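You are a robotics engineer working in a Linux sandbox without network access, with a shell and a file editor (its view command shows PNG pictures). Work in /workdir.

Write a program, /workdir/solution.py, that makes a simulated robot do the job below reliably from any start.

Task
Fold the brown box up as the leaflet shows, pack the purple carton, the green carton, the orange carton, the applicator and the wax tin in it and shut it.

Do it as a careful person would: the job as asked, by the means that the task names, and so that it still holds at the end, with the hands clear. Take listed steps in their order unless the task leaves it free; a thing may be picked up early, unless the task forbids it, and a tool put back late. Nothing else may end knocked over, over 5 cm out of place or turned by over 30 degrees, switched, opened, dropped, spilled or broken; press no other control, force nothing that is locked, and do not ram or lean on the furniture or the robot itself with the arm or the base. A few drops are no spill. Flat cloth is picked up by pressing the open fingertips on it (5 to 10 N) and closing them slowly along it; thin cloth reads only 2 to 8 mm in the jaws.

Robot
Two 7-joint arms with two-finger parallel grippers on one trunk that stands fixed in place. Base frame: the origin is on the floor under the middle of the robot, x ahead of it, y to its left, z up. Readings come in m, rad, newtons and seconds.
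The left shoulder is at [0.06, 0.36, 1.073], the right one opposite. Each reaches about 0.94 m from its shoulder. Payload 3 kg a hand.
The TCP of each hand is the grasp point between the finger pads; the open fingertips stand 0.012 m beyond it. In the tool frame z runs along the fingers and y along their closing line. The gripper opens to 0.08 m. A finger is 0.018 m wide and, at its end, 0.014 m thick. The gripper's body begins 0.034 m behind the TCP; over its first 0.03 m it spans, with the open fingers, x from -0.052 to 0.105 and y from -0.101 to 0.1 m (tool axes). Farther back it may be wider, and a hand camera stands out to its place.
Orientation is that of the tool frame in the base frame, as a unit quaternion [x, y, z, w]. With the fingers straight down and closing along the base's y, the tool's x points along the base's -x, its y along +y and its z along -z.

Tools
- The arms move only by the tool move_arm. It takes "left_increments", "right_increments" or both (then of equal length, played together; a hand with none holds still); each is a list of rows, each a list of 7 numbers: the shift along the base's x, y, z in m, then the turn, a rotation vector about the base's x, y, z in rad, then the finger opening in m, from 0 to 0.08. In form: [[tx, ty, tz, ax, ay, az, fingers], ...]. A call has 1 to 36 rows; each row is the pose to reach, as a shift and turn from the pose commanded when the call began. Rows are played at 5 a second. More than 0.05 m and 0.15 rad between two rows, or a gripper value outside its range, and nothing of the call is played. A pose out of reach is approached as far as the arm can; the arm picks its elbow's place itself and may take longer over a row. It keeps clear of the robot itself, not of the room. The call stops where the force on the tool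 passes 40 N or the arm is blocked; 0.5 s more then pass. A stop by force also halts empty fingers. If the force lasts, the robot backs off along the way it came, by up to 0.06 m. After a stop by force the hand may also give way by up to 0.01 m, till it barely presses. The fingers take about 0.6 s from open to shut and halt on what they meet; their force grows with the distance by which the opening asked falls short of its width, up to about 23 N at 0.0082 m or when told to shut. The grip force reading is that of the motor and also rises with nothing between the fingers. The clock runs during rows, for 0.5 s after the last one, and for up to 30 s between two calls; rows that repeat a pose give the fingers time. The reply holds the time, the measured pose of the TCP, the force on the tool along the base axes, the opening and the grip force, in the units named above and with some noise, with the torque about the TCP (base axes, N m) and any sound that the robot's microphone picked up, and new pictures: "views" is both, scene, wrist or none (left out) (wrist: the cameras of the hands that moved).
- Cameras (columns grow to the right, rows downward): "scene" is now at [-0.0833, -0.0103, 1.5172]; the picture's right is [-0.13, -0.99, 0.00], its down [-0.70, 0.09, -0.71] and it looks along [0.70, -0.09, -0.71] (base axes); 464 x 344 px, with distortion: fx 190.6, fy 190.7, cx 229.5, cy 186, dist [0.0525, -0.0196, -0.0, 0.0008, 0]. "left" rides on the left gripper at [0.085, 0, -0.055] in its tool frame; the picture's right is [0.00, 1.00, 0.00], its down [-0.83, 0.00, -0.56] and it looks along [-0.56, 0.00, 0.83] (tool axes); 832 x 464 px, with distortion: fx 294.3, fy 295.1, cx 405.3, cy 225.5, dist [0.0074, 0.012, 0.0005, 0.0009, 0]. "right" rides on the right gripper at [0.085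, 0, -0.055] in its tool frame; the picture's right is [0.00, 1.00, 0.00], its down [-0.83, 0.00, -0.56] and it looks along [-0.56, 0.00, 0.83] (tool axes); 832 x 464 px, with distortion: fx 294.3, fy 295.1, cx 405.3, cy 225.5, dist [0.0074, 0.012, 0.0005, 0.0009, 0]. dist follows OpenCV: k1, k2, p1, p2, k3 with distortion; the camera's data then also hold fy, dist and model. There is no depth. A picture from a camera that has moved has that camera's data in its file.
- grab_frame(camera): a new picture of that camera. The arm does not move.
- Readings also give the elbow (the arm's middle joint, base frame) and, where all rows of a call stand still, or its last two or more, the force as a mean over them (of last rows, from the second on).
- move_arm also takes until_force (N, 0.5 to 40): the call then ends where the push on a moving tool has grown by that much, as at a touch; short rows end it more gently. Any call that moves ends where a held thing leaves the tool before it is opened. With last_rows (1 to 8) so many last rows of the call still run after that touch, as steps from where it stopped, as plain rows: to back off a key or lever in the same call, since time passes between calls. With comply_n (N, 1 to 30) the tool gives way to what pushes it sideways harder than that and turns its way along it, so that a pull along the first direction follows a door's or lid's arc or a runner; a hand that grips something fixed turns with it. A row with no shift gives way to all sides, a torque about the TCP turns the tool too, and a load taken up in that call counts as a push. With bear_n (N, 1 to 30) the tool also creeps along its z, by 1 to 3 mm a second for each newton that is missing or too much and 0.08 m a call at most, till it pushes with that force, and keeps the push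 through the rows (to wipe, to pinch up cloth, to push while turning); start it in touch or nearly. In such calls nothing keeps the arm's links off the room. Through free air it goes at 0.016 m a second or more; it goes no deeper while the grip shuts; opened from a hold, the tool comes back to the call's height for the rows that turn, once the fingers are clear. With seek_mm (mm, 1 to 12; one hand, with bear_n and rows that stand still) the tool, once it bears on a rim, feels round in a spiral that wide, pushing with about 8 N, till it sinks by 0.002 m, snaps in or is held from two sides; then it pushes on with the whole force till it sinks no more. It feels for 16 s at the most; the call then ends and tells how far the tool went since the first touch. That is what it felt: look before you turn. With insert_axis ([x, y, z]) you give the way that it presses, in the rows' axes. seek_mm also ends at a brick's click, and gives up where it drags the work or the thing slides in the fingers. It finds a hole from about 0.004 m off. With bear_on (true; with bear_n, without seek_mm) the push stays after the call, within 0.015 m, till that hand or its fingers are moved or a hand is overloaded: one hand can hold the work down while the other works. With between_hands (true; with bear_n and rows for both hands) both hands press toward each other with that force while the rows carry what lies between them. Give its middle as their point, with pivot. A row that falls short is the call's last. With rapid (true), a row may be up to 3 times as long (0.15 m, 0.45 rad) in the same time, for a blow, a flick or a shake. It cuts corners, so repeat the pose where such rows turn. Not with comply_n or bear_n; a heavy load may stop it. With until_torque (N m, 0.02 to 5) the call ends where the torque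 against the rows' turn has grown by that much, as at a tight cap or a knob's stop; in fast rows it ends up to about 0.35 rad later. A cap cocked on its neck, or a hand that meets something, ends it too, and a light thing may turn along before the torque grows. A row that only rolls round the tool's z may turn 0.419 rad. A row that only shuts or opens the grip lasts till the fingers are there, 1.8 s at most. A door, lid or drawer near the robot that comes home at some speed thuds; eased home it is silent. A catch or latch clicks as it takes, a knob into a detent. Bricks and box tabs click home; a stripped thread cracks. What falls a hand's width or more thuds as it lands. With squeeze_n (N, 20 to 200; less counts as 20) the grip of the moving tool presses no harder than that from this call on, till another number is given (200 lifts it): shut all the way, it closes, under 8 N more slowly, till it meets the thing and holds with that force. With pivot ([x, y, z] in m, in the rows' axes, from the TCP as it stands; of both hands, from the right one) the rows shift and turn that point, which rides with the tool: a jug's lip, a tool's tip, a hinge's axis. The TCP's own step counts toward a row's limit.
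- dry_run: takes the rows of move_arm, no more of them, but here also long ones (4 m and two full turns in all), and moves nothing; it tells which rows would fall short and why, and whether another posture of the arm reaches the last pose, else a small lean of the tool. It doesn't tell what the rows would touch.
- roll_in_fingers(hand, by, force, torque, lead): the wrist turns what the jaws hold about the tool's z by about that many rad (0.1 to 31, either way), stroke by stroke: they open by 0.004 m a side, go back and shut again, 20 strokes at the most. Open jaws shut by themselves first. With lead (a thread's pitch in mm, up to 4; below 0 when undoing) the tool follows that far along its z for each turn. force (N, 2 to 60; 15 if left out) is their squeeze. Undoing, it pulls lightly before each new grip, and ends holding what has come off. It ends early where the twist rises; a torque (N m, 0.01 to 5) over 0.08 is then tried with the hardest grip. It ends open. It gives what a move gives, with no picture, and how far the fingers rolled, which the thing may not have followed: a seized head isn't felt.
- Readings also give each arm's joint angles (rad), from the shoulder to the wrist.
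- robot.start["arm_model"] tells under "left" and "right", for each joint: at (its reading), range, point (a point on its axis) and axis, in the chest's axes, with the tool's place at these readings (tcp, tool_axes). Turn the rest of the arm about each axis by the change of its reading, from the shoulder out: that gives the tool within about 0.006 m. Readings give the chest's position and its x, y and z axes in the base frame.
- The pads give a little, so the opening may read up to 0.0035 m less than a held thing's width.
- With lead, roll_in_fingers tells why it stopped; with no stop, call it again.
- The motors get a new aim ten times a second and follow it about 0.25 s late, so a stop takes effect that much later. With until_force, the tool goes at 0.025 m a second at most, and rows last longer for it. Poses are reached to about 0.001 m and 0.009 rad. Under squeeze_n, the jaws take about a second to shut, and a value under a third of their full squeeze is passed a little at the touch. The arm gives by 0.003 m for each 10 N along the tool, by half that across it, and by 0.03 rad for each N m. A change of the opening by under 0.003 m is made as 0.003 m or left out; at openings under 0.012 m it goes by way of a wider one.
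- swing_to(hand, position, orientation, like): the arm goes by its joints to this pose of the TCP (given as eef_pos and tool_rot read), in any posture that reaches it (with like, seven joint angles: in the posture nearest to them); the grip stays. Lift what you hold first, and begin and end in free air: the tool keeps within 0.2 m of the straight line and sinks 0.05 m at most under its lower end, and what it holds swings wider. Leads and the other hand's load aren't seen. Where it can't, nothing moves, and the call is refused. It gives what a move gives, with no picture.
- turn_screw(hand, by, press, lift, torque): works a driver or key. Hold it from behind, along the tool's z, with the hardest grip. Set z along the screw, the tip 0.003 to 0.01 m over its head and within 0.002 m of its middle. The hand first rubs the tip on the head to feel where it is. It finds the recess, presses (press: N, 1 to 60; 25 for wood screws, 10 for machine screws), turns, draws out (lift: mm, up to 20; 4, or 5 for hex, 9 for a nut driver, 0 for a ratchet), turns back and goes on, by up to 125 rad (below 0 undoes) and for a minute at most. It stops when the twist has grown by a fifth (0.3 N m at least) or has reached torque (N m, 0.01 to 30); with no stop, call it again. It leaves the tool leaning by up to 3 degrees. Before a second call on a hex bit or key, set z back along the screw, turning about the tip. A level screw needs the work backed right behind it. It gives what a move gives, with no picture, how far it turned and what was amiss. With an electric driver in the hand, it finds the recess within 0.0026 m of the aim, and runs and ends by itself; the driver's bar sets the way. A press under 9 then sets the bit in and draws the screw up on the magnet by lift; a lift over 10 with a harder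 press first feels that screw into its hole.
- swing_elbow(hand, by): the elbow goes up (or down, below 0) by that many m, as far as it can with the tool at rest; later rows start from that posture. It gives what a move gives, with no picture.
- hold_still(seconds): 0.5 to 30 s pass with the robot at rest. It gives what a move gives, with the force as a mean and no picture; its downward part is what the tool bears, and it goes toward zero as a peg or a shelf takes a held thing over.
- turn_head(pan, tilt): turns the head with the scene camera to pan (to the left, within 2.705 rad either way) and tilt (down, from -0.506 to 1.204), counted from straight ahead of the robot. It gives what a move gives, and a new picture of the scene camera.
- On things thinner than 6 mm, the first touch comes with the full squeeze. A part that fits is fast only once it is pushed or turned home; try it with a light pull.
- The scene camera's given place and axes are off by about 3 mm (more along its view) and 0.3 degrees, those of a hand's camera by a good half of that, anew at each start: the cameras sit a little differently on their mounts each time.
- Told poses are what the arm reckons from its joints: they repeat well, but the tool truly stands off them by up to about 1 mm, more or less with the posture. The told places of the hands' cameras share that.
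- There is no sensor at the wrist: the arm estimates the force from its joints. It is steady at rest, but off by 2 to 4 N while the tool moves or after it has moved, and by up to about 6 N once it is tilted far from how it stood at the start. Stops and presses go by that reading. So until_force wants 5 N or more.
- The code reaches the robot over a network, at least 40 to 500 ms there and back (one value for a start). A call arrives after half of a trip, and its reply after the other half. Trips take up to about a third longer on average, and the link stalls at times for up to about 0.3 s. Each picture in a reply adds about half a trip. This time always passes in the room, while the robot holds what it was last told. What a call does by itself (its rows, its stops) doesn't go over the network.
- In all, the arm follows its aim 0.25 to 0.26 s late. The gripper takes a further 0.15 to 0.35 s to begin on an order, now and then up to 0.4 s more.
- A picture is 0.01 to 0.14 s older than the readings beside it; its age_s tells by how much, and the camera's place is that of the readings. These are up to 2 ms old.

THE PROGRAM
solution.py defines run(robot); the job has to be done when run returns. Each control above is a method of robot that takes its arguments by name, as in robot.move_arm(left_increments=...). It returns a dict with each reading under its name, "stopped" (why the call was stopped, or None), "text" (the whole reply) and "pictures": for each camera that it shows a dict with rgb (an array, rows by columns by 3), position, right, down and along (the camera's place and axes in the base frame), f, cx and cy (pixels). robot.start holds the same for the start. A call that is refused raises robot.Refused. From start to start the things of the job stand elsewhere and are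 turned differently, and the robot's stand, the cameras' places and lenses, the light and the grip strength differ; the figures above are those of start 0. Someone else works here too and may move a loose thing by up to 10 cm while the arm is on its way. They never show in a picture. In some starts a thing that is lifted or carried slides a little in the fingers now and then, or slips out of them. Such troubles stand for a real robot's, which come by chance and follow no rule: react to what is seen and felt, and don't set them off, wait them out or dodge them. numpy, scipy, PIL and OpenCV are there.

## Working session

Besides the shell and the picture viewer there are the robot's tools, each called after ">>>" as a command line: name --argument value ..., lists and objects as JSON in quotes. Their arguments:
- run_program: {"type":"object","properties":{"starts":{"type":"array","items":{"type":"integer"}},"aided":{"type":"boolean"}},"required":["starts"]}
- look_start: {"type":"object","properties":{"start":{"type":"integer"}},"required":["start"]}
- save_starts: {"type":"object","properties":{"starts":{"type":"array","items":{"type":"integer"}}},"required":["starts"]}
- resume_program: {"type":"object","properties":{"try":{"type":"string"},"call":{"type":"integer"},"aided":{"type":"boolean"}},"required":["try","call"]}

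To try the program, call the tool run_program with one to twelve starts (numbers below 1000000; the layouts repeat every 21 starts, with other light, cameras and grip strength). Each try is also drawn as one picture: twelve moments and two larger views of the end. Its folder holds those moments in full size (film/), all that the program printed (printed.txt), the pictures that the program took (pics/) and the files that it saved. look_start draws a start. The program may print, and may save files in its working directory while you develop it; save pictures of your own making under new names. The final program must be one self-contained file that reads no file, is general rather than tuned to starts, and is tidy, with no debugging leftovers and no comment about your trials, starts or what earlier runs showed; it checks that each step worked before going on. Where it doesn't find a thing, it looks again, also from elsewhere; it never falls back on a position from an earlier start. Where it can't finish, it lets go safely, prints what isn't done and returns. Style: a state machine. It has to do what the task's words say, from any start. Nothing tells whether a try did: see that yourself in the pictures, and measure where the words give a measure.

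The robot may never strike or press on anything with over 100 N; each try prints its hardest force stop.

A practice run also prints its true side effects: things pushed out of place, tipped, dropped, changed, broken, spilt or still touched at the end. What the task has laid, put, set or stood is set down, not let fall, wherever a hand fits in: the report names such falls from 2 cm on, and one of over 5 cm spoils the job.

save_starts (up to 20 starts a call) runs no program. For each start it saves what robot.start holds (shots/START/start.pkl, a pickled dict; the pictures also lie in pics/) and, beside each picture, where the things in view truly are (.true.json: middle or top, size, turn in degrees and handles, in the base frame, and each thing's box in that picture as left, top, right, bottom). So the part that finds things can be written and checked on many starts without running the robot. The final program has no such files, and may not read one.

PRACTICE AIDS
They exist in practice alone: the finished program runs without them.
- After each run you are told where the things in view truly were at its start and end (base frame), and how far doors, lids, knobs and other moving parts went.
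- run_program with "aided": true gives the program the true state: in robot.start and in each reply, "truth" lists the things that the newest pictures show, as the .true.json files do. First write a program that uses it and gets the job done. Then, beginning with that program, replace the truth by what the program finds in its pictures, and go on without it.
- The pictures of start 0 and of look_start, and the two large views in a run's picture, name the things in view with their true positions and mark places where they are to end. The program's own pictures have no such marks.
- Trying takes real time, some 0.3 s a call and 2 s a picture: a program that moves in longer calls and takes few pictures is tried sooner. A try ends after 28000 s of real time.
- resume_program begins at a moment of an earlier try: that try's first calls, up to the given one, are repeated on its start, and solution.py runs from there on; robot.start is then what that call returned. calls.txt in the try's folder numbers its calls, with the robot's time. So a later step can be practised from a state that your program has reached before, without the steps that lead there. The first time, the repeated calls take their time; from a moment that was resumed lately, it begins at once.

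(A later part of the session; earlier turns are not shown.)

```bash
cd /workdir; cat src/d_hands.py
```

```text
# ---------------------------------------------------------------------------- folding moves

def widest_roll(gap):
    """The roll at which the palm of a hand standing on its inner finger nears the table."""
    overhang = 94 - gap / 2
    return math.degrees(math.acos(4 / math.hypot(46, overhang))) - atand(overhang, 46)


def plan_bend(crease, most, overhang):
    """The inset and the (roll, gap, opening asked) rows that bend a panel by rolling and closing."""
    fold = crease.fold
    for roll in np.arange(-20 if overhang else -1 if fold < 9 else 0.5, 26):
        inset = crease.inset_for(roll)
        hooked = crease.edge_in_hand(inset, fold, roll)[1]
        if hooked < 23:
            break
    asked = 76.9 if overhang or fold >= 22 else 74 if fold < 9 else 75.4
    gap, rows = 80, [(roll, 79, asked)] * 3
    while roll + 2.5 < widest_roll(gap) - 1 and fold < most:
        roll += 2.5
        while crease.edge_in_hand(inset, fold, roll)[1] < hooked and fold < 90 + roll:
            fold += 0.25
        gap = crease.gap_at(inset, fold, roll)
        asked = gap - 3 if gap <= asked - 0.05 else asked
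        rows.append((roll, gap - 1, asked))
    if hooked > 18:
        while fold < min(most, 104 + roll) and gap > 17:
            gap -= 3.05
            roll = min(roll, widest_roll(gap - 2))
            while crease.gap_at(inset, fold, roll) > gap and fold < most:
                fold += 0.25
            rows.append((roll, gap - 1, gap - 3))
        rows += plan_tip_push(inset, fold, most, roll, gap, rows[-1][2], 5)
    return inset, rows[0][0], rows


def plan_overfold(crease, most):
    """The same for a standing panel that is to be pushed over and down."""
    for first_roll in range(24, 0, -1):
        inset = crease.inset_for(first_roll)
        if crease.edge_in_hand(inset, crease.fold, first_roll)[1] > 20:
            break
    fold, roll, gap, rows = crease.fold, first_roll, 80, []
    while fold < 90 + roll:
        gap -= 3.05
        roll = min(roll + 2, widest_roll(gap - 2) - 1)
        while crease.gap_at(inset, fold, roll) > gap and fold < most:
            fold += 0.25
        rows.append((roll, gap - 1, gap - 2))
    return inset, first_roll, rows + plan_tip_push(inset, fold, most, roll, gap, gap - 2, 4)


def plan_tip_push(inset, fold, most, roll, gap, asked, step):
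    """Rows in which the outer fingertip follows one spot of the panel over the crease."""
    radius, rows = (gap + 9) * sind(roll) / sind(fold), []
    while fold < most:
        fold = min(most, fold + step)
        out = inset + radius * cosd(fold) + 1.5 * sind(fold)
        up = radius * sind(fold) - 1.5 * cosd(fold) - 1.5
        gap = math.hypot(out, up) - 9
        asked = gap - 2 if gap <= asked - 1.05 else asked
        rows.append((atand(up, out), gap, asked))
    return rows


class Hands:
    """The moves that fold the box. Each starts and ends with the fingers clear of the card."""

    SINK = 0.45     # mm that an arm's aim must sink for each newton of push
    SWAY = 0.1      # mm that a pressing fingertip strays forward for each newton

    def __init__(self, arms):
        self.arms = arms

    # ---- one finger holds the sheet down, the other folds the panel beyond the crease

    def roll_of(self, crease):
        return math.degrees(math.asin(self.arms.pose(RIGHT)[1].apply(UP) @ crease.outward))

    def height_of(self, crease, across):
        """The height of the point that lies across mm outward of the right fingertips' middle."""
        return crease.local(self.arms.tip(RIGHT))[1] + across * sind(self.roll_of(crease))

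    def press_down(self, crease, roll, gap, height, force, extra_roll):
        """Sinks the inner finger onto the sheet until it pushes with about that force."""
        shares = np.minimum(1, np.arange(1, 9) / 7)
        extra_roll += 0.07 * force - 0.5 * crease.outward[0]
        bottom = CARD - self.SINK * force
        poses = [(*crease.stance(s, roll + s * extra_roll, gap, height + s * (bottom - height)), gap) for s in shares]
        rows = np.array(self.arms.increments(crease.stance(0, roll, gap, height), poses))
        rows[:, 0] -= self.SWAY * force * shares / 1000
        return self.arms.rows(RIGHT, rows)

    def pry(self, crease):
        """Cracks a flat crease: the outer finger pinches the panel's edge and rolls it up."""
        arms, inset, force = self.arms, 9, 19
        gap = crease.width + inset - 9
        roll = -math.degrees(3.9 / (gap + 9))
        arms.travel(RIGHT, *crease.stance(inset + 16, roll, gap, 14), gap)
        arms.move(RIGHT, crease.stance(inset + 16, roll, gap, 2), step=0.001, until_force=5)
        table = self.height_of(crease, gap / 2 + 9) - CARD
        arms.must(RIGHT, crease.stance(inset + 16, roll, gap, table + 10), crease.stance(inset - 5, roll, gap, table + 10),
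                  crease.stance(inset - 5, roll, gap, table + 5.6), step=0.006)
        arms.move(RIGHT, crease.stance(inset + 2, roll, gap, table + 5.1), step=0.002)
        if self.press_down(crease, roll, gap, CARD + 1.2, force, 0.6) and self.level(crease, gap, table, force):
            asked = gap
            for squeeze in (4.8, 3.1, 3.1):
                asked -= squeeze
                if not arms.rows(RIGHT, [[*(-0.0005 * crease.outward), 0, 0, 0, asked / 1000]] * 3) or arms.grip(RIGHT) > 6:
                    break
            gap = arms.gap(RIGHT)
            poses = [(*crease.stance(r * inset / 520, r, gap - min(3, r / 10) * inset / 26), asked)
                     for r in np.linspace(1.25, widest_roll(gap) + 3.5, 14)]
            if not arms.reply['stopped']:
                arms.rows(RIGHT, arms.increments(crease.stance(0, 0, gap), poses))
        self.step_off(crease)

    def level(self, crease, gap, table, force):
        """Trims roll and push until the outer finger just grazes the table."""
        for _ in range(3):
            roll, lack = self.roll_of(crease), force - self.arms.force(RIGHT)[2]
            high = self.height_of(crease, gap / 2) - table - 0.1
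            if abs(high) < 0.2 and abs(lack) < 4:
                break
            poses = [(*crease.stance(0, roll - s * math.degrees(high / (gap + 9)), gap, CARD - 0.4 * lack * s), gap)
                     for s in (0.33, 0.67, 1)]
            if not self.arms.rows(RIGHT, self.arms.increments(crease.stance(0, roll, gap), poses)):
                return False
        return True

    def bend(self, crease, most, overhang=False):
        """Bends a panel whose edge is off the table, up to the given fold."""
        self.stroke(crease, *plan_bend(crease, most, overhang), force=20)

    def overfold(self, crease, most):
        """Folds a standing panel nearly flat onto the sheet, so that it stays upright."""
        self.stroke(crease, *plan_overfold(crease, most), force=18)

    def stroke(self, crease, inset, roll, rows, force):
        arms = self.arms
        tip, turn = crease.stance(inset - 4, roll, 80, 4.8)
        arms.must(RIGHT, *arms.route(RIGHT, tip - turn.apply(UP * 0.035), turn, 80), (tip - turn.apply(UP * 0.006), turn))
        arms.move(RIGHT, (tip, turn), crease.stance(inset + 1.5, roll, 80, 4.8), step=0.002)
        going = self.press_down(crease, roll, 80, self.height_of(crease, -49), force, 0)
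        for _ in range(2):
            lack = force - arms.force(RIGHT)[2]
            if going and abs(lack) >= 3:
                going = arms.nudge(RIGHT, [-UP * 0.0004 * lack * s for s in (0.33, 0.67, 1)])
        start = crease.stance(0, roll, 80)
        while rows and going:
            poses = [(*crease.stance(0, r, gap), asked) for r, gap, asked in rows[:36]]
            going = arms.rows(RIGHT, arms.increments(start, poses))
            start, rows = poses[-1], rows[36:]
        self.step_off(crease)

    def step_off(self, crease):
        """Takes the weight off the inner finger, opens outward and withdraws."""
        arms = self.arms
        rise = min(0.011, 0.003 + 0.0004 * max(arms.force(RIGHT)[2], 0))
        free = arms.tip(RIGHT)[2] + 0.003
        for _ in range(3):
            if arms.nudge(RIGHT, [UP * rise / 2, UP * rise]) or arms.tip(RIGHT)[2] > free:
                break
        tip, turn = arms.pose(RIGHT)
        across, gap = turn.apply([0, 1, 0]), arms.gap(RIGHT)
        across *= np.sign(across @ crease.outward)
        path = [(tip + across * (g - gap) / 2000, turn, g) for g in np.linspace(gap, 80, 2 + int((80 - gap) / 10))[1:]]
        back = path[-1][0] - turn.apply(UP * 0.03)
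        away = [(back, turn, 80), (back + UP * 0.05, crease.turn(0))]
        if not arms.move(RIGHT, *path, *away):
            arms.must(RIGHT, path[-1], *away)

    def carry(self, box, goal):
        """Slides the box to the goal by its near side wall."""
        arms, fold = self.arms, box.folds['near side']

        def grip_at(place, radius):
            crease = Crease(place, 'near side')
            return crease.point(radius * cosd(fold), 1.5 + radius * sind(fold)), crease.turn(fold - 90)

        arms.travel(RIGHT, *grip_at(box, 75), 30)
        arms.must(RIGHT, grip_at(box, 33), step=0.015)
        arms.set_jaws(RIGHT, 0)
        arms.move(RIGHT, grip_at(goal, 33), step=0.012)
        arms.set_jaws(RIGHT, 30)
        arms.must(RIGHT, grip_at(goal, 80), step=0.02)

    # ---- one hand keeps the box still

    def press_sheet(self, hand, box, x, y, camera, opening):
        """Presses the flat sheet on the table with both fingertips, and keeps pressing."""
        arms, force, turn = self.arms, 18, tool_turn(-UP, box.way(*camera, 0))
        arms.travel(hand, box.point(x, y, 12), turn, opening)
        arms.must(hand, (box.point(x, y, 4.5), turn), step=0.003)
        push = np.array([-self.SWAY * force, 0, -1.5 - 0.42 * force]) / 1000
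        arms.nudge(hand, [push * s for s in np.linspace(0.125, 1, 8)])
        self.keep_pressing(hand, force)

    def press_back_ears(self, box):
        """The right palm bears on the back ears, which keeps the sides upright and the box still."""
        turn = tool_turn(-UP, box.way(0, 1, 0))
        self.arms.travel(RIGHT, box.point(0, 117, 18), turn, 30)
        self.arms.move(RIGHT, (box.point(0, 117, 0), turn), step=0.002)
        self.keep_pressing(RIGHT, 16)

    def keep_pressing(self, hand, force):
        if not self.arms.nudge(hand, [np.zeros(3)] * 4, bear_n=force, bear_on=True):
            raise Setback(f'the {hand} hand could not hold the box down')

    def stop_pressing(self, hand):
        self.arms.nudge(hand, [UP * z for z in (0.005, 0.012, 0.04, 0.08)])

    def grip_near_side(self, box, y, pitch):
        arms, turn = self.arms, tool_turn(box.way(0, sind(pitch), -cosd(pitch)), box.way(0, -1, 0))
        tip = box.point(101.5, y, 8 + pitch)
        arms.travel(LEFT, tip - turn.apply(UP * 0.05), turn, 30)
        arms.must(LEFT, (tip, turn), step=0.02)
        arms.set_jaws(LEFT, 0)
        arms.shift(LEFT, -UP * 0.0015)

    def release_near_side(self):
        tip, turn = self.arms.aim[LEFT]
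        self.arms.must(LEFT, *[(tip + UP * 0.0015, turn, 30)] * 3, (tip - turn.apply(UP * 0.05), turn), step=0.02)

    # ---- the ears

    def sweep_ear(self, hand, box, ear, most):
        """The outer finger folds the ear in while the inner one keeps the side wall from tipping."""
        arms, (sx, sy) = self.arms, np.sign(PANELS[ear].hinge)
        side, camera = box.folds[PANELS[ear].parent], -1 if ear == 'far front ear' else 1

        def pose(x, y, swing):
            turn = tool_turn(-UP, box.way(camera * cosd(swing), -camera * sx * sy * sind(swing), 0))
            upright, axis = (box.point(sx * x, sy * y, 16), turn), box.way(0, 1, 0)
            return leaned(upright, axis, lean_needed(hand, [upright], axis, 0.028), 0.028)

        def backed(swing):
            return pose(85 + 8 * min(1, (42 - swing) / 25) + 47 * sind(swing), 38 + 47 * cosd(swing), swing)

        def pushing(fold, clear=0.0):
            off = 9 * abs(cosd(fold)) + 7 * abs(sind(fold)) + 1.5 + clear
            x = 101.5 + 20 * cosd(side + 6 * cosd(fold)) - 42 * sind(fold) + off * cosd(fold)
            return pose(x, 41.5 + 42 * cosd(fold) + off * sind(fold), 0)

        arms.travel(hand, *backed(42), 80, height=0.85)
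        arms.move(hand, *map(backed, np.linspace(42, -8, 14)), *map(pushing, np.linspace(52, most, 13)))
        rest = 0.6 * (most - 14) - 8
        tip, turn = pushing(rest, 4)
        arms.must(hand, *map(pushing, np.linspace(most - 15, rest, 4)), (tip, turn), (tip + UP * 0.09, turn))

    def tuck_ear(self, box, ear):
        """Closed fingers fold a back ear on, until it stays out of the back wall's way."""
        sx, turn = np.sign(PANELS[ear].hinge[0]), tool_turn(-UP, box.way(0, 1, 0))

        def pushing(fold, z=30):
            off = 14 * abs(cosd(fold)) + 9 * abs(sind(fold)) + 1.5
            x, y = 101.5 - 38 * sind(fold) + off * cosd(fold), 88.5 + 38 * cosd(fold) + off * sind(fold)
            return box.point(sx * x, y, z), turn

        start = box.folds[ear] - 18
        self.arms.travel(RIGHT, *pushing(start), 0, height=0.84)
        self.arms.move(RIGHT, *map(pushing, np.linspace(start, 160, 18)))
        self.arms.must(RIGHT, *map(pushing, np.linspace(148, 76, 6)), pushing(76, 85))

    # ---- the front wall

    FRONT_X = 45    # where along the front wall the left hand works

    def pull_front(self, box):
        """Cracks the front wall's crease by pulling at the standing inner wall."""
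        arms, crease = self.arms, Crease(box, 'front', self.FRONT_X)
        slope = sum(box.folds[name] for name in ('front', 'ridge', 'inner'))

        def grip_at(fold, slope, along=39):
            return (crease.point(53 * cosd(fold) + along * cosd(slope), 1.5 + 53 * sind(fold) + along * sind(slope)),
                    crease.turn(slope - 90))

        pull = [grip_at(f, np.interp(f, [crease.fold, max(50, crease.fold + 10)], [slope, 100]))
                for f in np.linspace(crease.fold, 80, 20)]
        pull += [grip_at(f, 68 + 0.4 * f) for f in np.linspace(70, 42, 4)]
        path = [grip_at(crease.fold, slope, 85), *pull, grip_at(42, 84.8, 85)]
        lean = lean_needed(LEFT, path, box.way(0, 1, 0))
        above, *pull, away = (leaned(pose, box.way(0, 1, 0), lean) for pose in path)
        arms.travel(LEFT, *above, 40, height=0.88)
        arms.must(LEFT, pull[0], step=0.02)
        arms.set_jaws(LEFT, 0)
        arms.move(LEFT, *pull[1:])
        arms.must(LEFT, *[(*arms.aim[LEFT], 40)] * 3, away)

    def roll_front(self, box):
        """Stands the front wall up, rolls the inner wall over the ears and pinches its tabs home."""
        arms, crease, axis = self.arms, Crease(box, 'front', self.FRONT_X), box.way(0, 1, 0)
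        slope = sum(box.folds[name] for name in ('front', 'ridge', 'inner'))

        def inner_at(out, up, roll, gap):
            return crease.point(out + gap / 2 * cosd(roll), up + gap / 2 * sind(roll)), crease.turn(roll), gap

        def outer_at(roll, gap, asked):
            return crease.point(2 - gap / 2 * cosd(roll), 14 - gap / 2 * sind(roll)), crease.turn(roll), asked

        def pushing(fold, slope, roll, gap):
            back = 14 * np.clip((190 + roll - slope) / 20, 0, 1)
            return inner_at(53 * cosd(fold) + 34 * cosd(slope) + 1.5 * sind(slope) + back * cosd(roll),
                            1.5 + 53 * sind(fold) + 34 * sind(slope) - 1.5 * cosd(slope) + back * sind(roll), roll, gap)

        over = [pushing(crease.fold + (85 - crease.fold) * s, slope + (125 - slope) * s, -22 - 20 * s, 50)
                for s in np.linspace(0, 1, 8)]
        over += [pushing(86, 140, -42, 56), pushing(88, 155, -42, 52)]
        over += [inner_at(*p) for p in ((-34, 62, -40, 48), (-36, 54, -36, 46), (-35, 46, -28, 41), (-31, 36, -15, 34),
                                        (-25, 29, -5, 27), (-19, 25, 0, 21))]
        wide, pinched, wrung, upright = outer_at(8, 24, 24), outer_at(8, 15, 0), outer_at(-14, 12, 0), outer_at(0, 12, 0)
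        lean = lean_needed(LEFT, [*over, wide, pinched, wrung], axis, 0.04)
        *over, wide, pinched, wrung, upright = (leaned(p, axis, lean, 0.04) for p in (*over, wide, pinched, wrung, upright))
        arms.travel(LEFT, over[0][0] + crease.outward * 0.012, *over[0][1:], height=0.89)
        rolled = arms.move(LEFT, *over, step=0.005)
        self.stop_pressing(RIGHT)
        pinches = 0
        for _ in range(7 if rolled else 0):
            arms.move(LEFT, wide, step=0.003)
            arms.move(LEFT, pinched, step=0.003)
            arms.move(LEFT, wrung, step=0.001)
            pinches += arms.gap(LEFT) < 10
            if pinches == 2:
                break
        if rolled:
            arms.move(LEFT, upright, step=0.003)
        arms.set_jaws(LEFT, 40)
        arms.shift(LEFT, -arms.aim[LEFT][1].apply(UP * 0.08))

    def press_ridge(self, box):
        """Presses the tabs to the bottom of their slots. Gives the ridge's height, mm."""
        turn = tool_turn(-UP, box.way(1, 0, 0))
        self.arms.travel(RIGHT, box.point(0, -76, 66), turn, 0)
        self.arms.move(RIGHT, (box.point(0, -76, 45), turn), step=0.001)
        height = box.local(self.arms.tip(RIGHT))[2]
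        self.arms.must(RIGHT, (box.point(0, -76, 90), turn), step=0.01)
        return height

    # ---- the back wall and the lid

    def lift_lid(self, box):
        """Cracks the back wall's crease by lifting the lid at its flap."""
        arms, flap = self.arms, box.folds['flap']

        def grip_at(fold, along=20):
            slope = fold + flap
            return (box.lid_point(fold, 0, -35, 172.5 + along * cosd(flap), along * sind(flap)),
                    tool_turn(box.way(0, -cosd(slope), -sind(slope)), box.way(-1, 0, 0)))

        arms.travel(RIGHT, *grip_at(box.folds['back'], 70), 30)
        arms.must(RIGHT, grip_at(box.folds['back']), step=0.02)
        arms.set_jaws(RIGHT, 0)
        arms.move(RIGHT, *map(grip_at, np.linspace(box.folds['back'], 60, 20)[1:]))
        arms.move(RIGHT, *map(grip_at, np.linspace(52, 16, 6)))
        arms.must(RIGHT, *[(*arms.aim[RIGHT], 30)] * 3, grip_at(16, 70))

    @staticmethod
    def behind_lid(box, slope, x, gap):
        """Fingers that push the lid up from behind."""
        pitch = np.clip((75 - slope) * 0.35, 0, 18)
        turn = tool_turn(box.way(0, -sind(pitch), -cosd(pitch)), box.way(0, 1, 0))
        if slope < 90:
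            return box.lid_point(slope, 0, x, 174, -1.5) + turn.apply([0.009, 0, 0.014]), turn, gap
        return box.lid_point(90, slope - 90, x, 160, -1.5) + turn.apply([0.009, 0, 0]), turn, gap

    def get_behind_lid(self, box, x, gap):
        slope = box.folds['back'] + box.folds['lid']
        tip, turn, _ = self.behind_lid(box, slope, x, gap)
        self.arms.travel(RIGHT, tip + box.way(0, 0.015, -0.004), turn, gap, height=max(0.95, tip[2] + 0.06))
        return slope

    def raise_back(self, box):
        """Pushes the back wall upright once; the lid then rests high enough to be shut later."""
        slope = self.get_behind_lid(box, 0, 60)
        self.arms.move(RIGHT, *(self.behind_lid(box, s, 0, 60) for s in np.linspace(slope, 100, 26)))
        tip, turn, _ = self.behind_lid(box, 42, 0, 60)
        tip += box.way(0, 0.015, 0)
        self.arms.must(RIGHT, *(self.behind_lid(box, s, 0, 60) for s in np.linspace(100, 42, 10)),
                       (tip, turn), (tip + UP * 0.09, turn))

    @staticmethod
    def astride_lid(box, slope, x):
        """The right hand with one fingertip on the lid and the other's corner at x, by the far wing."""
        gap, gape = 66, 180 - slope
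        dy = min(31.5 / max(sind(gape), 0.01), gap * cosd(20)) * np.clip((slope - 92) / 28, 0, 1)
        dx = math.sqrt(gap ** 2 - dy ** 2)
        along = np.interp(slope, [90, 120], [160, 150 - dy * cosd(gape)])
        flank = np.array([dy, -dx, 0]) / gap
        middle = np.array([-dx, -dy, 0]) / 2 - 9 * flank
        return (box.lid_point(90, slope - 90, x + dx, along, -1.5) + box.way(*middle) / 1000,
                tool_turn(-UP, box.way(*-flank)), gap)

    @staticmethod
    def beside_wing(box, slope, x):
        """The slanted left fingers with their tips' edge at x, by the near wing."""
        turn = tool_turn(box.way(-sind(55), 0, -cosd(55)), UP)
        return box.lid_point(90, slope - 90, x, 145, 28) - turn.apply([0.009, 0, 0]), turn, 0

    def shut_lid(self, box):
        """Swings the lid over, squeezes both wings in between the sides and pushes the lid home."""
        arms = self.arms

        def both(slopes, xs):
            steps = list(np.broadcast(slopes, xs))
            return arms.follow({RIGHT: [self.astride_lid(box, s, -x) for s, x in steps],
                                LEFT: [self.beside_wing(box, s, x) for s, x in steps]})

        self.grip_near_side(box, -55, 24)
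        slope = self.get_behind_lid(box, -95, 66)
        arms.must(RIGHT, *(self.behind_lid(box, s, -95, 66) for s in np.linspace(slope, 89.9, 14)),
                  *(self.astride_lid(box, s, -130) for s in np.linspace(92, 128, 13)))
        self.release_near_side()
        tip, turn = arms.aim[LEFT]
        beside, slanted, _ = self.beside_wing(box, 128, 160)
        arms.must(LEFT, (tip + box.way(0.06, -0.02, 0.01), turn, 0), (beside + box.way(0.01, -0.02, -0.01), slanted),
                  (beside, slanted), self.beside_wing(box, 128, 130))
        self.note('ready')
        both(128, np.linspace(130, 94, 10))
        self.note('squeezed')
        both(np.linspace(130, 153, 12), 94)
        self.note('down')
        both(153, np.linspace(94, 116, 5))
        self.note('let go')
        for slopes in np.linspace(154.5, 180, 18).reshape(3, 6):
            if not arms.move(RIGHT, *(self.astride_lid(box, s, -116) for s in slopes)) or arms.force(RIGHT)[2] > 12:
                break
        self.note('home')
        arms.shift(RIGHT, UP * 0.03, step=0.005)
        arms.shift(LEFT, box.way(0.05, 0, 0.03))
        arms.shift(RIGHT, UP * 0.1)

    def note(self, tag):
        pass
```

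```bash
cd /workdir; cat src/c_eyes.py src/e_pack.py src/f_job.py src/z_dev.py
```

```text
# ---------------------------------------------------------------------------- seeing

class View:
    """A picture with the pose of its camera."""

    def __init__(self, picture):
        self.rgb = picture['rgb']
        self.position = np.array(picture['position'], float)
        self.axes = np.array([picture['right'], picture['down'], picture['along']], float)
        self.lens = np.array([[picture['f'], 0, picture['cx']], [0, picture.get('fy', picture['f']), picture['cy']], [0, 0, 1]])
        self.rgb = cv2.undistort(self.rgb, self.lens, np.array(picture.get('dist', np.zeros(5)), float))

    def project(self, points):
        seen = (points - self.position) @ (self.lens @ self.axes).T
        return seen[..., :2] / np.maximum(seen[..., 2:], 1e-3)

    def from_above(self, xs, ys, z=TABLE):
        """The picture redrawn on a level plane: rows along x, columns along y."""
        grid = np.stack(np.broadcast_arrays(xs[:, None], ys[None, :], z), -1)
        pixels = self.project(grid).astype(np.float32)
        return cv2.remap(self.rgb, pixels[..., 0], pixels[..., 1], cv2.INTER_LINEAR)


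Room = collections.namedtuple('Room', 'edge tray towel')


def largest_patch(mask, opening=3):
    mask = cv2.morphologyEx(mask.astype(np.uint8), cv2.MORPH_OPEN, np.ones((opening, opening)))
    count, labels, stats, _ = cv2.connectedComponentsWithStats(mask)
    return labels == 1 + np.argmax(stats[1:, cv2.CC_STAT_AREA]) if count > 1 else mask > 0


class Eyes:
    SLANT = 22      # a looking camera's tilt from the vertical

    def __init__(self, arms):
        self.arms = arms

    def view_from(self, hand, position, heading, slant=SLANT):
        """Takes the hand's camera to a position, looking down and towards the heading."""
        turn = tool_turn(heading * sind(slant - 34) - UP * cosd(slant - 34), -heading)
        tip = position + turn.apply([-0.085, 0, 0.055 + TIP])
        while stretch(hand, tip, turn) > REACH - 0.015:
            tip += unit((SHOULDER[hand] - tip) * [1, 1, 0]) * 0.005
        self.arms.travel(hand, tip, turn, 80, height=tip[2])
        return View(self.arms.picture(hand))

    def view_box(self, box, focus, side):
        top = max((np.array([(*p, 0) for p in PANELS[name].outline]) @ turn[2]).max() + shift[2]
                  for name, (turn, shift) in box.frames().items())
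        position = box.point(80 * side[0], focus + 80 * side[1], 0)
        position[2] = max(TABLE + 0.25, top + 0.14)
        return self.view_from(RIGHT, position, -box.way(*side, 0))

    def measure_room(self, views):
        """The table's near edge and the points that the tray and the towel cover."""
        xs, ys = np.arange(0.44, 1.0, 0.002), np.arange(-0.95, 0.5, 0.002)
        grid = np.stack(np.meshgrid(xs, ys, indexing='ij'), -1)
        blue = teal = np.zeros(grid.shape[:2], bool)
        edges = []
        for view in views:
            plan = view.from_above(xs, ys)
            hue, saturation, value = cv2.split(cv2.cvtColor(plan, cv2.COLOR_RGB2HSV))
            vivid = (saturation > 80) & (value > 40)
            blue = blue | largest_patch(vivid & (hue > 102) & (hue < 122))
            teal = teal | largest_patch(vivid & (hue > 75) & (hue < 98))
            wood = (saturation > 50) & (value > 70) & (hue > 8) & (hue < 28)
            wood = cv2.morphologyEx(wood.astype(np.uint8), cv2.MORPH_OPEN, np.ones((7, 7)))
            first = wood.argmax(0)
            rim = (first > 2) & (value[first - 3, np.arange(len(ys))] > 0) & (xs[first] < view.position[0])
            edges += list(xs[first[rim]])
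        if len(edges) < 50:
            raise Setback("the table's edge is not in sight")
        counts = np.convolve(np.histogram(edges, xs - 0.001)[0], np.ones(3), 'same')
        return Room(xs[np.argmax(counts)], grid[blue], grid[teal])

    def survey(self):
        ahead = np.array([1.0, 0, 0])
        views = [self.view_from(RIGHT, np.array([0.6, -0.25, TABLE + 0.33]), ahead)]
        box = self.find_box(views, None)
        close = [self.view_box(box, focus, side) for focus, side in ((60, (1, 0)), (-20, (0, 1)), (60, (-1, 0)))]
        views.append(self.view_from(RIGHT, np.array([0.6, box.origin[1] - 0.33, TABLE + 0.3]), ahead))
        self.arms.park(RIGHT)
        front = box.point(0, -150, 0)
        views.append(self.view_from(LEFT, np.array([0.6, front[1] + 0.08, TABLE + 0.3]), ahead, 30))
        close += [views[-1], self.view_from(LEFT, front + [0, 0.14, 0.25], np.array([0, -1.0, 0]), 38)]
        self.arms.park(LEFT)
        return self.find_box(close, box), self.measure_room(views)

    def look(self, box, focus, changed):
        views = [self.view_box(box, focus, side) for side in ((0, 1), (1, 0))]
        return self.find_box(views, box)


# ---------------------------------------------------------------------------- the goods

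GOODS = {'purple carton': (75, 28, 26), 'green carton': (70, 40, 18), 'orange carton': (80, 26, 20),
         'applicator': (70, 32, 22), 'wax tin': (45, 45, 20)}
PLACES = {'purple carton': (-52, -31), 'green carton': (48, 38), 'orange carton': (-2, -29),
          'applicator': (50, -36), 'wax tin': (-40, 42)}
Good = collections.namedtuple('Good', 'name centre yaw size')
Grasp = collections.namedtuple('Grasp', 'tip turn opening pitch height')


def hand_outline(opening):
    """Points on the underside of a hand, from its fingertips in the tool's axes."""
    points = [(x, y, 47) for x in (-24, 0, 24) for y in np.linspace(-103, 103, 19)]
    points += [(x, y, up) for x, up in ((-52, 57), (70, 62), (108, 62)) for y in (-17, 17)]
    points += [(x, s * (opening / 2 + y), up) for x in (-9, 9) for s in (-1, 1) for y, up in ((0, 0), (14, 0), (26, 32))]
    return np.array(points) * [0.001, 0.001, -0.001]


def clearance(points, goods):
    """The least height of the points above whatever lies under them."""
    floor = np.full(len(points), TABLE + 0.005)
    for good in goods:
        local = Rot.from_euler('z', -good.yaw, degrees=True).apply(points - good.centre) * 1000
        over = (np.abs(local[:, :2]) < np.array(good.size[:2]) / 2 + 2).all(1)
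        floor[over] = np.maximum(floor[over], good.centre[2] + good.size[2] / 2000)
    return (points[:, 2] - floor).min()


def plan_grasp(hand, good, others, most_pitch):
    """The plainest grasp across the good that is in reach and clear of the others, or None."""
    if hand == RIGHT and good.centre[1] > 0.07:
        return None
    tilts = [0] if good.name == 'wax tin' or not most_pitch else range(-15, 16, 3)
    if good.name == 'wax tin':
        yaws = [(yaw, 0) for yaw in range(0, 360, 15)]
    else:
        skews = (0, -15, 15, -30, 30, -40, 40) if most_pitch else (0,)
        yaws = [(good.yaw + end + skew, skew) for end in (0, 180) for skew in skews]
    options = []
    for yaw, skew in yaws:
        twist = abs(wrap(math.radians(yaw + 180) - WRIST_MIDDLE[hand]))
        options += [(pitch + 2 * abs(roll) + height + 0.6 * abs(skew) + 4 * twist, yaw, skew, pitch, roll, height)
                    for pitch in range(0, most_pitch + 1, 5) for roll in tilts for height in (9, 12) if twist < 2.6]
    foot = good.centre - UP * good.size[2] / 2000
    for _, yaw, skew, pitch, roll, height in sorted(options):
        turn = (Rot.from_euler('ZY', [yaw, -pitch], degrees=True) * tool_turn(-UP, [1, 0, 0])
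                * Rot.from_euler('x', roll, degrees=True))
        tip = foot + UP * height / 1000 + turn.apply(UP * 0.004 * sind(pitch))
        opening = good.size[1] / cosd(skew) + 18 * abs(tand(skew)) + 14
        if stretch(hand, tip, turn) < REACH + 0.002 and clearance(tip + turn.apply(hand_outline(opening)), others) > 0.002:
            return Grasp(tip, turn, opening, pitch, tip[2] - foot[2])
    return None


# ---------------------------------------------------------------------------- the job

class State(enum.Enum):
    SURVEY = 'find the blank'
    SIDES = 'fold the sides up'
    EARS = 'fold the ears in'
    INNER = 'raise the inner wall'
    FRONT = 'raise the front wall'
    LOCK = 'lock the front wall with its tabs'
    FLAP = "fold the lid's flap"
    WINGS = "fold the lid's wings"
    BACK = 'raise the back wall'
    PACK = 'pack the goods'
    SHUT = 'shut the lid'
    DONE = 'done'


class Job:
    """The state machine. Each state's method makes one move and gives the next state."""

    VISITS = {State.SURVEY: 4, State.SIDES: 30, State.EARS: 8, State.INNER: 16, State.FRONT: 6, State.LOCK: 5,
              State.FLAP: 16, State.WINGS: 20, State.BACK: 10, State.PACK: 30, State.SHUT: 5}

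    def __init__(self, robot):
        self.arms = Arms(robot)
        self.hands = Hands(self.arms)
        self.eyes = Eyes(self.arms)
        self.box = self.room = None

    def run(self):
        state, visits = State.SURVEY, collections.Counter()
        while state is not State.DONE:
            visits[state] += 1
            if visits[state] > self.VISITS[state]:
                raise GiveUp(f'could not {state.value}')
            state = getattr(self, state.name.lower())()
        self.arms.park(LEFT)
        self.arms.park(RIGHT)

    def look(self, focus, **changed):
        self.arms.park(LEFT)
        self.box = self.eyes.look(self.box, focus, changed)

    def fold_of(self, name):
        return self.box.folds[name]

    # ---- keeping the box where the hands can work on it

    def workplace(self, front, rear):
        """The place by the table's edge with that many mm free towards the tray and the towel."""
        x = self.room.edge + (0.11 if self.room.edge < 0.545 else 0.10)
        tray, towel = (p[np.abs(p[:, 0] - x) < 0.11, 1] for p in (self.room.tray, self.room.towel))
        y = max(-0.19, towel.max(initial=-1) + rear / 1000)
        return Box(x, min(y, tray.min(initial=1) - front / 1000), math.pi, self.box.folds)

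    def bring_to(self, goal, focus, inward=25, sideways=20, askew=6):
        """Carries the box to the goal if it has strayed too far. Tells whether it did."""
        off = goal.local(self.box.origin)
        if abs(off[0]) < inward and abs(off[1]) < sideways and abs(math.degrees(wrap(self.box.yaw - goal.yaw))) < askew:
            return False
        self.hands.carry(self.box, goal)
        self.look(focus)
        return True

    def bend_on(self, name, focus, most, stand=60, overfold=None):
        """The next stroke on a panel, chosen by how far it stands up."""
        crease = Crease(self.box, name)
        overhang = crease.point(crease.width, 0)[0] < self.room.edge - 0.02
        if crease.fold < 3.8 and not overhang:
            self.hands.pry(crease)
        elif crease.fold < stand:
            self.hands.bend(crease, most, overhang)
        else:
            self.hands.overfold(crease, overfold)
        self.look(focus)

    # ---- the states

    def survey(self):
        self.box, self.room = self.eyes.survey()
        return State.SIDES

    def sides(self):
        if self.fold_of('near side') > 52 and self.bring_to(self.workplace(230, 385), 0):
            return State.SIDES
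        for side in SIDES:
            if self.fold_of(side) < 82:
                self.bend_on(side, 0, 134, overfold=172)
                return State.SIDES
        return State.EARS

    def ears(self):
        wanted = {**dict.fromkeys(BACK_EARS, (40, 125)), **dict.fromkeys(FRONT_EARS, (72, 152))}
        lacking = [ear for ear, (least, _) in wanted.items() if self.fold_of(ear) < least]
        if not lacking:
            return State.INNER
        self.bring_to(self.workplace(230, 385), 0, 12, 12, 4)
        if lacking == ['near front ear']:
            sweeper, holder = LEFT, RIGHT
            self.hands.press_sheet(RIGHT, self.box, 0, 170, (0, 1), 80)
        else:
            sweeper, holder, lacking = RIGHT, LEFT, [ear for ear in lacking if ear != 'near front ear']
            self.arms.park(RIGHT)
            self.hands.press_sheet(LEFT, self.box, 65, -155, (1, 0), 66)
        for ear in lacking:
            self.hands.sweep_ear(sweeper, self.box, ear, wanted[ear][1])
        self.hands.stop_pressing(holder)
        self.look(0)
        return State.EARS

    def inner(self):
        if Crease(self.box, 'ridge').fold >= 50:
            return State.FRONT
        if not self.bring_to(self.workplace(230, 385), -70):
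            self.bend_on('ridge', -70, 130)
        return State.INNER

    def front(self):
        if self.fold_of('front') > 20:
            return State.LOCK
        self.bring_to(self.workplace(200, 385), -70, 12, 12, 4)
        self.hands.press_back_ears(self.box)
        self.hands.pull_front(self.box)
        self.hands.stop_pressing(RIGHT)
        self.look(-70)
        return State.FRONT

    def lock(self):
        self.hands.press_back_ears(self.box)
        self.hands.roll_front(self.box)
        self.look(-70)
        if self.fold_of('front') < 85 or self.fold_of('ridge') + self.fold_of('inner') < 172:
            return State.LOCK
        self.hands.press_ridge(self.box)
        self.look(150)
        return State.FLAP

    def flap(self):
        if self.fold_of('flap') >= 92:
            return State.WINGS
        if not self.bring_to(self.workplace(130, 425), 220):
            self.bend_on('flap', 220, 140, overfold=178)
        return State.FLAP

    def wings(self):
        for wing in WINGS:
            if self.fold_of(wing) < 40:
                if not self.bring_to(self.workplace(130, 400), 220):
                    self.bend_on(wing, 220, 95)
                return State.WINGS
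        return State.BACK

    def back(self):
        if self.fold_of('back') > 26:
            return State.PACK
        self.bring_to(self.workplace(215, 350), 150, 12, 12, 4)
        self.arms.park(RIGHT)
        self.hands.grip_near_side(self.box, -30, 18)
        lacking = [ear for ear in BACK_EARS if self.fold_of(ear) < 76]
        for ear in lacking:
            self.hands.tuck_ear(self.box, ear)
        if not lacking and self.fold_of('back') < 10:
            self.hands.lift_lid(self.box)
        elif not lacking:
            self.hands.raise_back(self.box)
        self.hands.release_near_side()
        self.look(150)
        return State.BACK

    def pack(self):
        goods = self.find_goods()
        loose = [good for good in goods if np.abs(self.box.local(good.centre)[:2]).max() > 90]
        if not loose:
            return State.SHUT
        for good in loose:
            others = [other for other in goods if other is not good]
            for hand, most_pitch in ((RIGHT, 0), (LEFT, 45)):
                grasp = plan_grasp(hand, good, others, most_pitch)
                if grasp:
                    self.move_good(hand, good, grasp)
                    return State.PACK
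        raise GiveUp('no good can be reached')

    def move_good(self, hand, good, grasp):
        arms, box, along = self.arms, self.box, grasp.turn.apply(UP)
        arms.park(LEFT if hand == RIGHT else RIGHT)
        arms.travel(hand, grasp.tip - along * 0.06, grasp.turn, grasp.opening)
        again = self.see_good(hand, good)
        if np.linalg.norm(again.centre - good.centre) > 0.004:
            return
        arms.must(hand, (grasp.tip, grasp.turn), step=0.008)
        arms.set_jaws(hand, 0)
        arms.move(hand, (grasp.tip - along * 0.03, grasp.turn), step=0.01, laden=True)
        self.hands.note(f'picked {good.name} {hand} {grasp.pitch} gap {arms.gap(hand):.1f}')
        if hand == RIGHT:
            tip, turn, room = box.point(*PLACES[good.name], CARD), tool_turn(-UP, box.way(0, 1, 0)), 6
        else:
            camera = box.way(0, 1 if grasp.pitch > 10 else -1, 0)
            tip, turn, room = box.point(20, -170, 0), tool_turn(box.way(0, sind(grasp.pitch), -cosd(grasp.pitch)), camera), 12
        tip = tip + UP * grasp.height
        if not arms.move(hand, *arms.route(hand, tip + UP * 0.065, turn, 0, 0.82), laden=True):
            self.hands.note('lost')
            return
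        self.see_good(hand, good)
        arms.move(hand, (tip + UP * 0.006, turn), step=0.015, laden=True)
        arms.move(hand, (tip - UP * 0.0005, turn), step=0.0015, laden=True)
        self.hands.note(f'put gap {arms.gap(hand):.1f} F {arms.force(hand).round()}')
        arms.must(hand, *[(tip, turn, good.size[1] + room)] * 3, (tip - turn.apply(UP * 0.03), turn), (tip + UP * 0.11, turn), step=0.03)

    def shut(self):
        self.look(100)
        self.hands.shut_lid(self.box)
        self.look(0)
        return State.DONE


def run(robot):
    Job(robot).run()


# ============================================================================ DEV SHIM
import json, traceback, time
np.set_printoptions(precision=3, suppress=True, linewidth=160)
TRUE_NAME = {'near side': 'right side', 'far side': 'left side', 'near front ear': 'right front ear', 'near back ear': 'right back ear',
             'far front ear': 'left front ear', 'far back ear': 'left back ear', 'front': 'front wall', 'ridge': 'wall top', 'inner': 'inner wall',
             'back': 'back wall', 'lid': 'lid', 'flap': 'lid flap', 'near wing': 'right lid wing', 'far wing': 'left lid wing'}
SHORT = dict(zip(TRUE_NAME, 'RS LS RFE RBE LFE LBE FW WT IW BW LID FL RW LW'.split()))
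class Dev:
    things = {}; fresh = {}; pics = []; folds = dict.fromkeys(HINGED, 0.0); shown = dict(folds); t = 0; job = None; room = None
def log(*a):
    with open('log.txt', 'a') as f: print(f'{Dev.t:5.0f}', *a, file=f)
def take(rep):
    Dev.t = rep.get('time_s', Dev.t)
    for t in rep.get('truth', []) or []:
        old = Dev.things.get(t['name'])
        if old and t['name'] in list(GOODS) + ['blue goods tray'] and np.linalg.norm(np.subtract(old['centre'], t['centre'])) > 0.003:
            log('   moved', t['name'], old['centre'], '->', t['centre'], t['yaw'], t['tilt'])
        Dev.things[t['name']] = Dev.fresh[t['name']] = t
    for n, tn in TRUE_NAME.items():
        if 'brown box ' + tn in Dev.things: Dev.folds[n] = Dev.things['brown box ' + tn]['now']
def true_box():
    b = Dev.things['brown box']; box = Box(*b['centre'][:2], math.radians(b['yaw']), Dev.folds)
    P, Q = [[0, 0]], [b['centre'][:2]]
    F = Box(0, 0, 0, Dev.folds).frames()
    for n, tn in TRUE_NAME.items():
        t = Dev.fresh.get('brown box ' + tn)
        if t and n in MIDDLE:
            R, s = F[n]; P.append((R @ [*MIDDLE[n], 1.5] + s)[:2]); Q.append(t['centre'][:2])
    if len(P) > 3 and 'brown box' in Dev.fresh:
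        P, Q = np.array(P), np.array(Q); p, q = P - P.mean(0), Q - Q.mean(0)
        yaw = math.atan2((p[:, 0] * q[:, 1] - p[:, 1] * q[:, 0]).sum(), (p * q).sum())
        o = Q.mean(0) - Rot.from_euler('z', yaw).as_matrix()[:2, :2] @ P.mean(0)
        box = Box(*o, yaw, Dev.folds)
    return box
MIDDLE = {'near side': (128, 0), 'far side': (-128, 0), 'front': (0, -118), 'back': (0, 118), 'lid': (0, 230.75), 'ridge': (0, -148), 'flap': (0, 339.5)}
def describe(box):
    ch = ' '.join(f'{SHORT[n]}={v:.0f}' for n, v in box.folds.items() if abs(v - Dev.shown[n]) > 1.5)
    Dev.shown.update({n: v for n, v in box.folds.items() if abs(v - Dev.shown[n]) > 1.5})
    return f'({box.origin[0]:.3f},{box.origin[1]:.3f},{math.degrees(wrap(box.yaw - math.pi)):+.1f}) {ch}'
def record(kind, **more):
    with open('looks.jsonl', 'a') as f:
        f.write(json.dumps({'kind': kind, 't': Dev.t, 'pics': Dev.pics, 'things': Dev.fresh, 'folds': Dev.folds, **more}) + '\n')
    Dev.pics = []
def dump(box): return box and [*box.origin[:2], box.yaw, box.folds]
class Spy:
    def __init__(self, robot): self.r = robot; self.start = robot.start; self.Refused = robot.Refused; self.calls = 0
    def __getattr__(self, name):
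        def call(**kw):
            rep = getattr(self.r, name)(**kw); self.calls += 1
            if name != 'grab_frame' and not Dev.pics: Dev.fresh = {}
            take(rep)
            if name == 'grab_frame': Dev.pics.append([kw['camera'], [float(v) for v in rep['pictures'][kw['camera']]['position']]])
            if rep['stopped'] and 'as was asked' not in rep['stopped']: log('   STOP', rep['stopped'][:75])
            for l in rep['text'].split('\n'):
                if any(w in l.lower() for w in ('sound', 'click', 'heard', 'thud')): log('   SOUND', l[:120])
            return rep
        return call
_arrived = Arms.arrived
def arrived(self, hand):
    ok = _arrived(self, hand)
    if not ok:
        (tip, turn), (aim, aim_turn) = self.pose(hand), self.aim[hand]
        log('   short', hand, aim, f'by {np.linalg.norm(tip - aim):.3f} {(turn * aim_turn.inv()).magnitude():.2f} stretch {stretch(hand, aim, aim_turn):.3f} F', self.force(hand).round(), [f.name for f in traceback.extract_stack()[-7:-2]][:4], self.reply[hand + '_joint angles'])
    return ok
Arms.arrived = arrived
def traced(name):
    f = getattr(Hands, name)
    def g(self, *a, **k):
        log(name, *[x for x in a if isinstance(x, (str, int, float))], *[f'fold {x.fold:.0f} w {x.width}' for x in a if isinstance(x, Crease)], f'call {self.arms.robot.calls}')
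        r = f(self, *a, **k)
        if r is not None: log('   ->', r)
        return r
    setattr(Hands, name, g)
for _n in 'pry bend overfold carry sweep_ear tuck_ear pull_front roll_front press_ridge lift_lid raise_back shut_lid'.split(): traced(_n)
_step_off = Hands.step_off
def step_off(self, crease):
    A = self.arms; f = A.force(RIGHT); roll = self.roll_of(crease); g = A.gap(RIGHT)
    log(f'   end roll {roll:.1f} inset {-(crease.local(A.tip(RIGHT))[0] - (g / 2 + 9) * cosd(roll)):.1f} gap {g:.1f} grip {A.grip(RIGHT):.0f} F {f @ crease.outward:.0f},{f[2]:.0f}')
    _step_off(self, crease)
Hands.step_off = step_off
_level = Hands.level
def level(self, crease, gap, table, force):
    ok = _level(self, crease, gap, table, force)
    log(f'   level table {table:.2f} roll {self.roll_of(crease):.2f} high {self.height_of(crease, gap / 2) - table:.2f} F {self.arms.force(RIGHT)[2]:.0f} e {(crease.point(crease.width, 0)[0] - Dev.job.room.edge) * 1000:.0f}')
    return ok
Hands.level = level
def note(self, tag):
    if tag.startswith(('picked', 'put', 'lost')): return log('  ', tag)
    take(self.arms.robot.r.grab_frame(camera='scene'))
    log('  ', tag, describe(true_box()), Dev.things['brown box']['tilt'], self.arms.force(RIGHT).round(), self.arms.force(LEFT).round())
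Hands.note = note
def find_box(self, views, prior):
    box = true_box(); record('box', prior=dump(prior), true=dump(box)); log('   box', describe(box))
    return box
Eyes.find_box = find_box
def true_good(name):
    t = Dev.things[name]
    return Good(name, np.array(t['centre']), t['yaw'], GOODS[name])
def find_goods(self):
    self.arms.park(LEFT); self.box = self.eyes.look(self.box, -60, {})
    if any(abs(self.box.local(true_good(n).centre)[:2]).max() > 200 for n in GOODS):
        self.arms.park(RIGHT)
        c = self.room.tray.mean(0)
        self.eyes.view_from(LEFT, np.array([c[0] - 0.13, c[1], TABLE + 0.26]), np.array([1.0, 0, 0]), 30)
        record('goods')
    return [true_good(n) for n in GOODS]
Job.find_goods = find_goods
def see_good(self, hand, good):
    self.arms.picture(hand); record('good', name=good.name)
    return true_good(good.name)
Job.see_good = see_good
_measure = Eyes.measure_room
def measure_room(self, views):
    room = _measure(self, views)
    log(f'room edge {room.edge:.3f} tray {room.tray.min(0)} {room.tray.max(0)} towel {room.towel.min(0)} {room.towel.max(0)}')
    return room
Eyes.measure_room = measure_room
def run(robot):
    take(robot.start); job = Dev.job = Job(Spy(robot))
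    try: job.run(); print('DONE')
    except Exception as e:
        log(traceback.format_exc()[-900:]); print('FAILED', repr(e)[:200])
```

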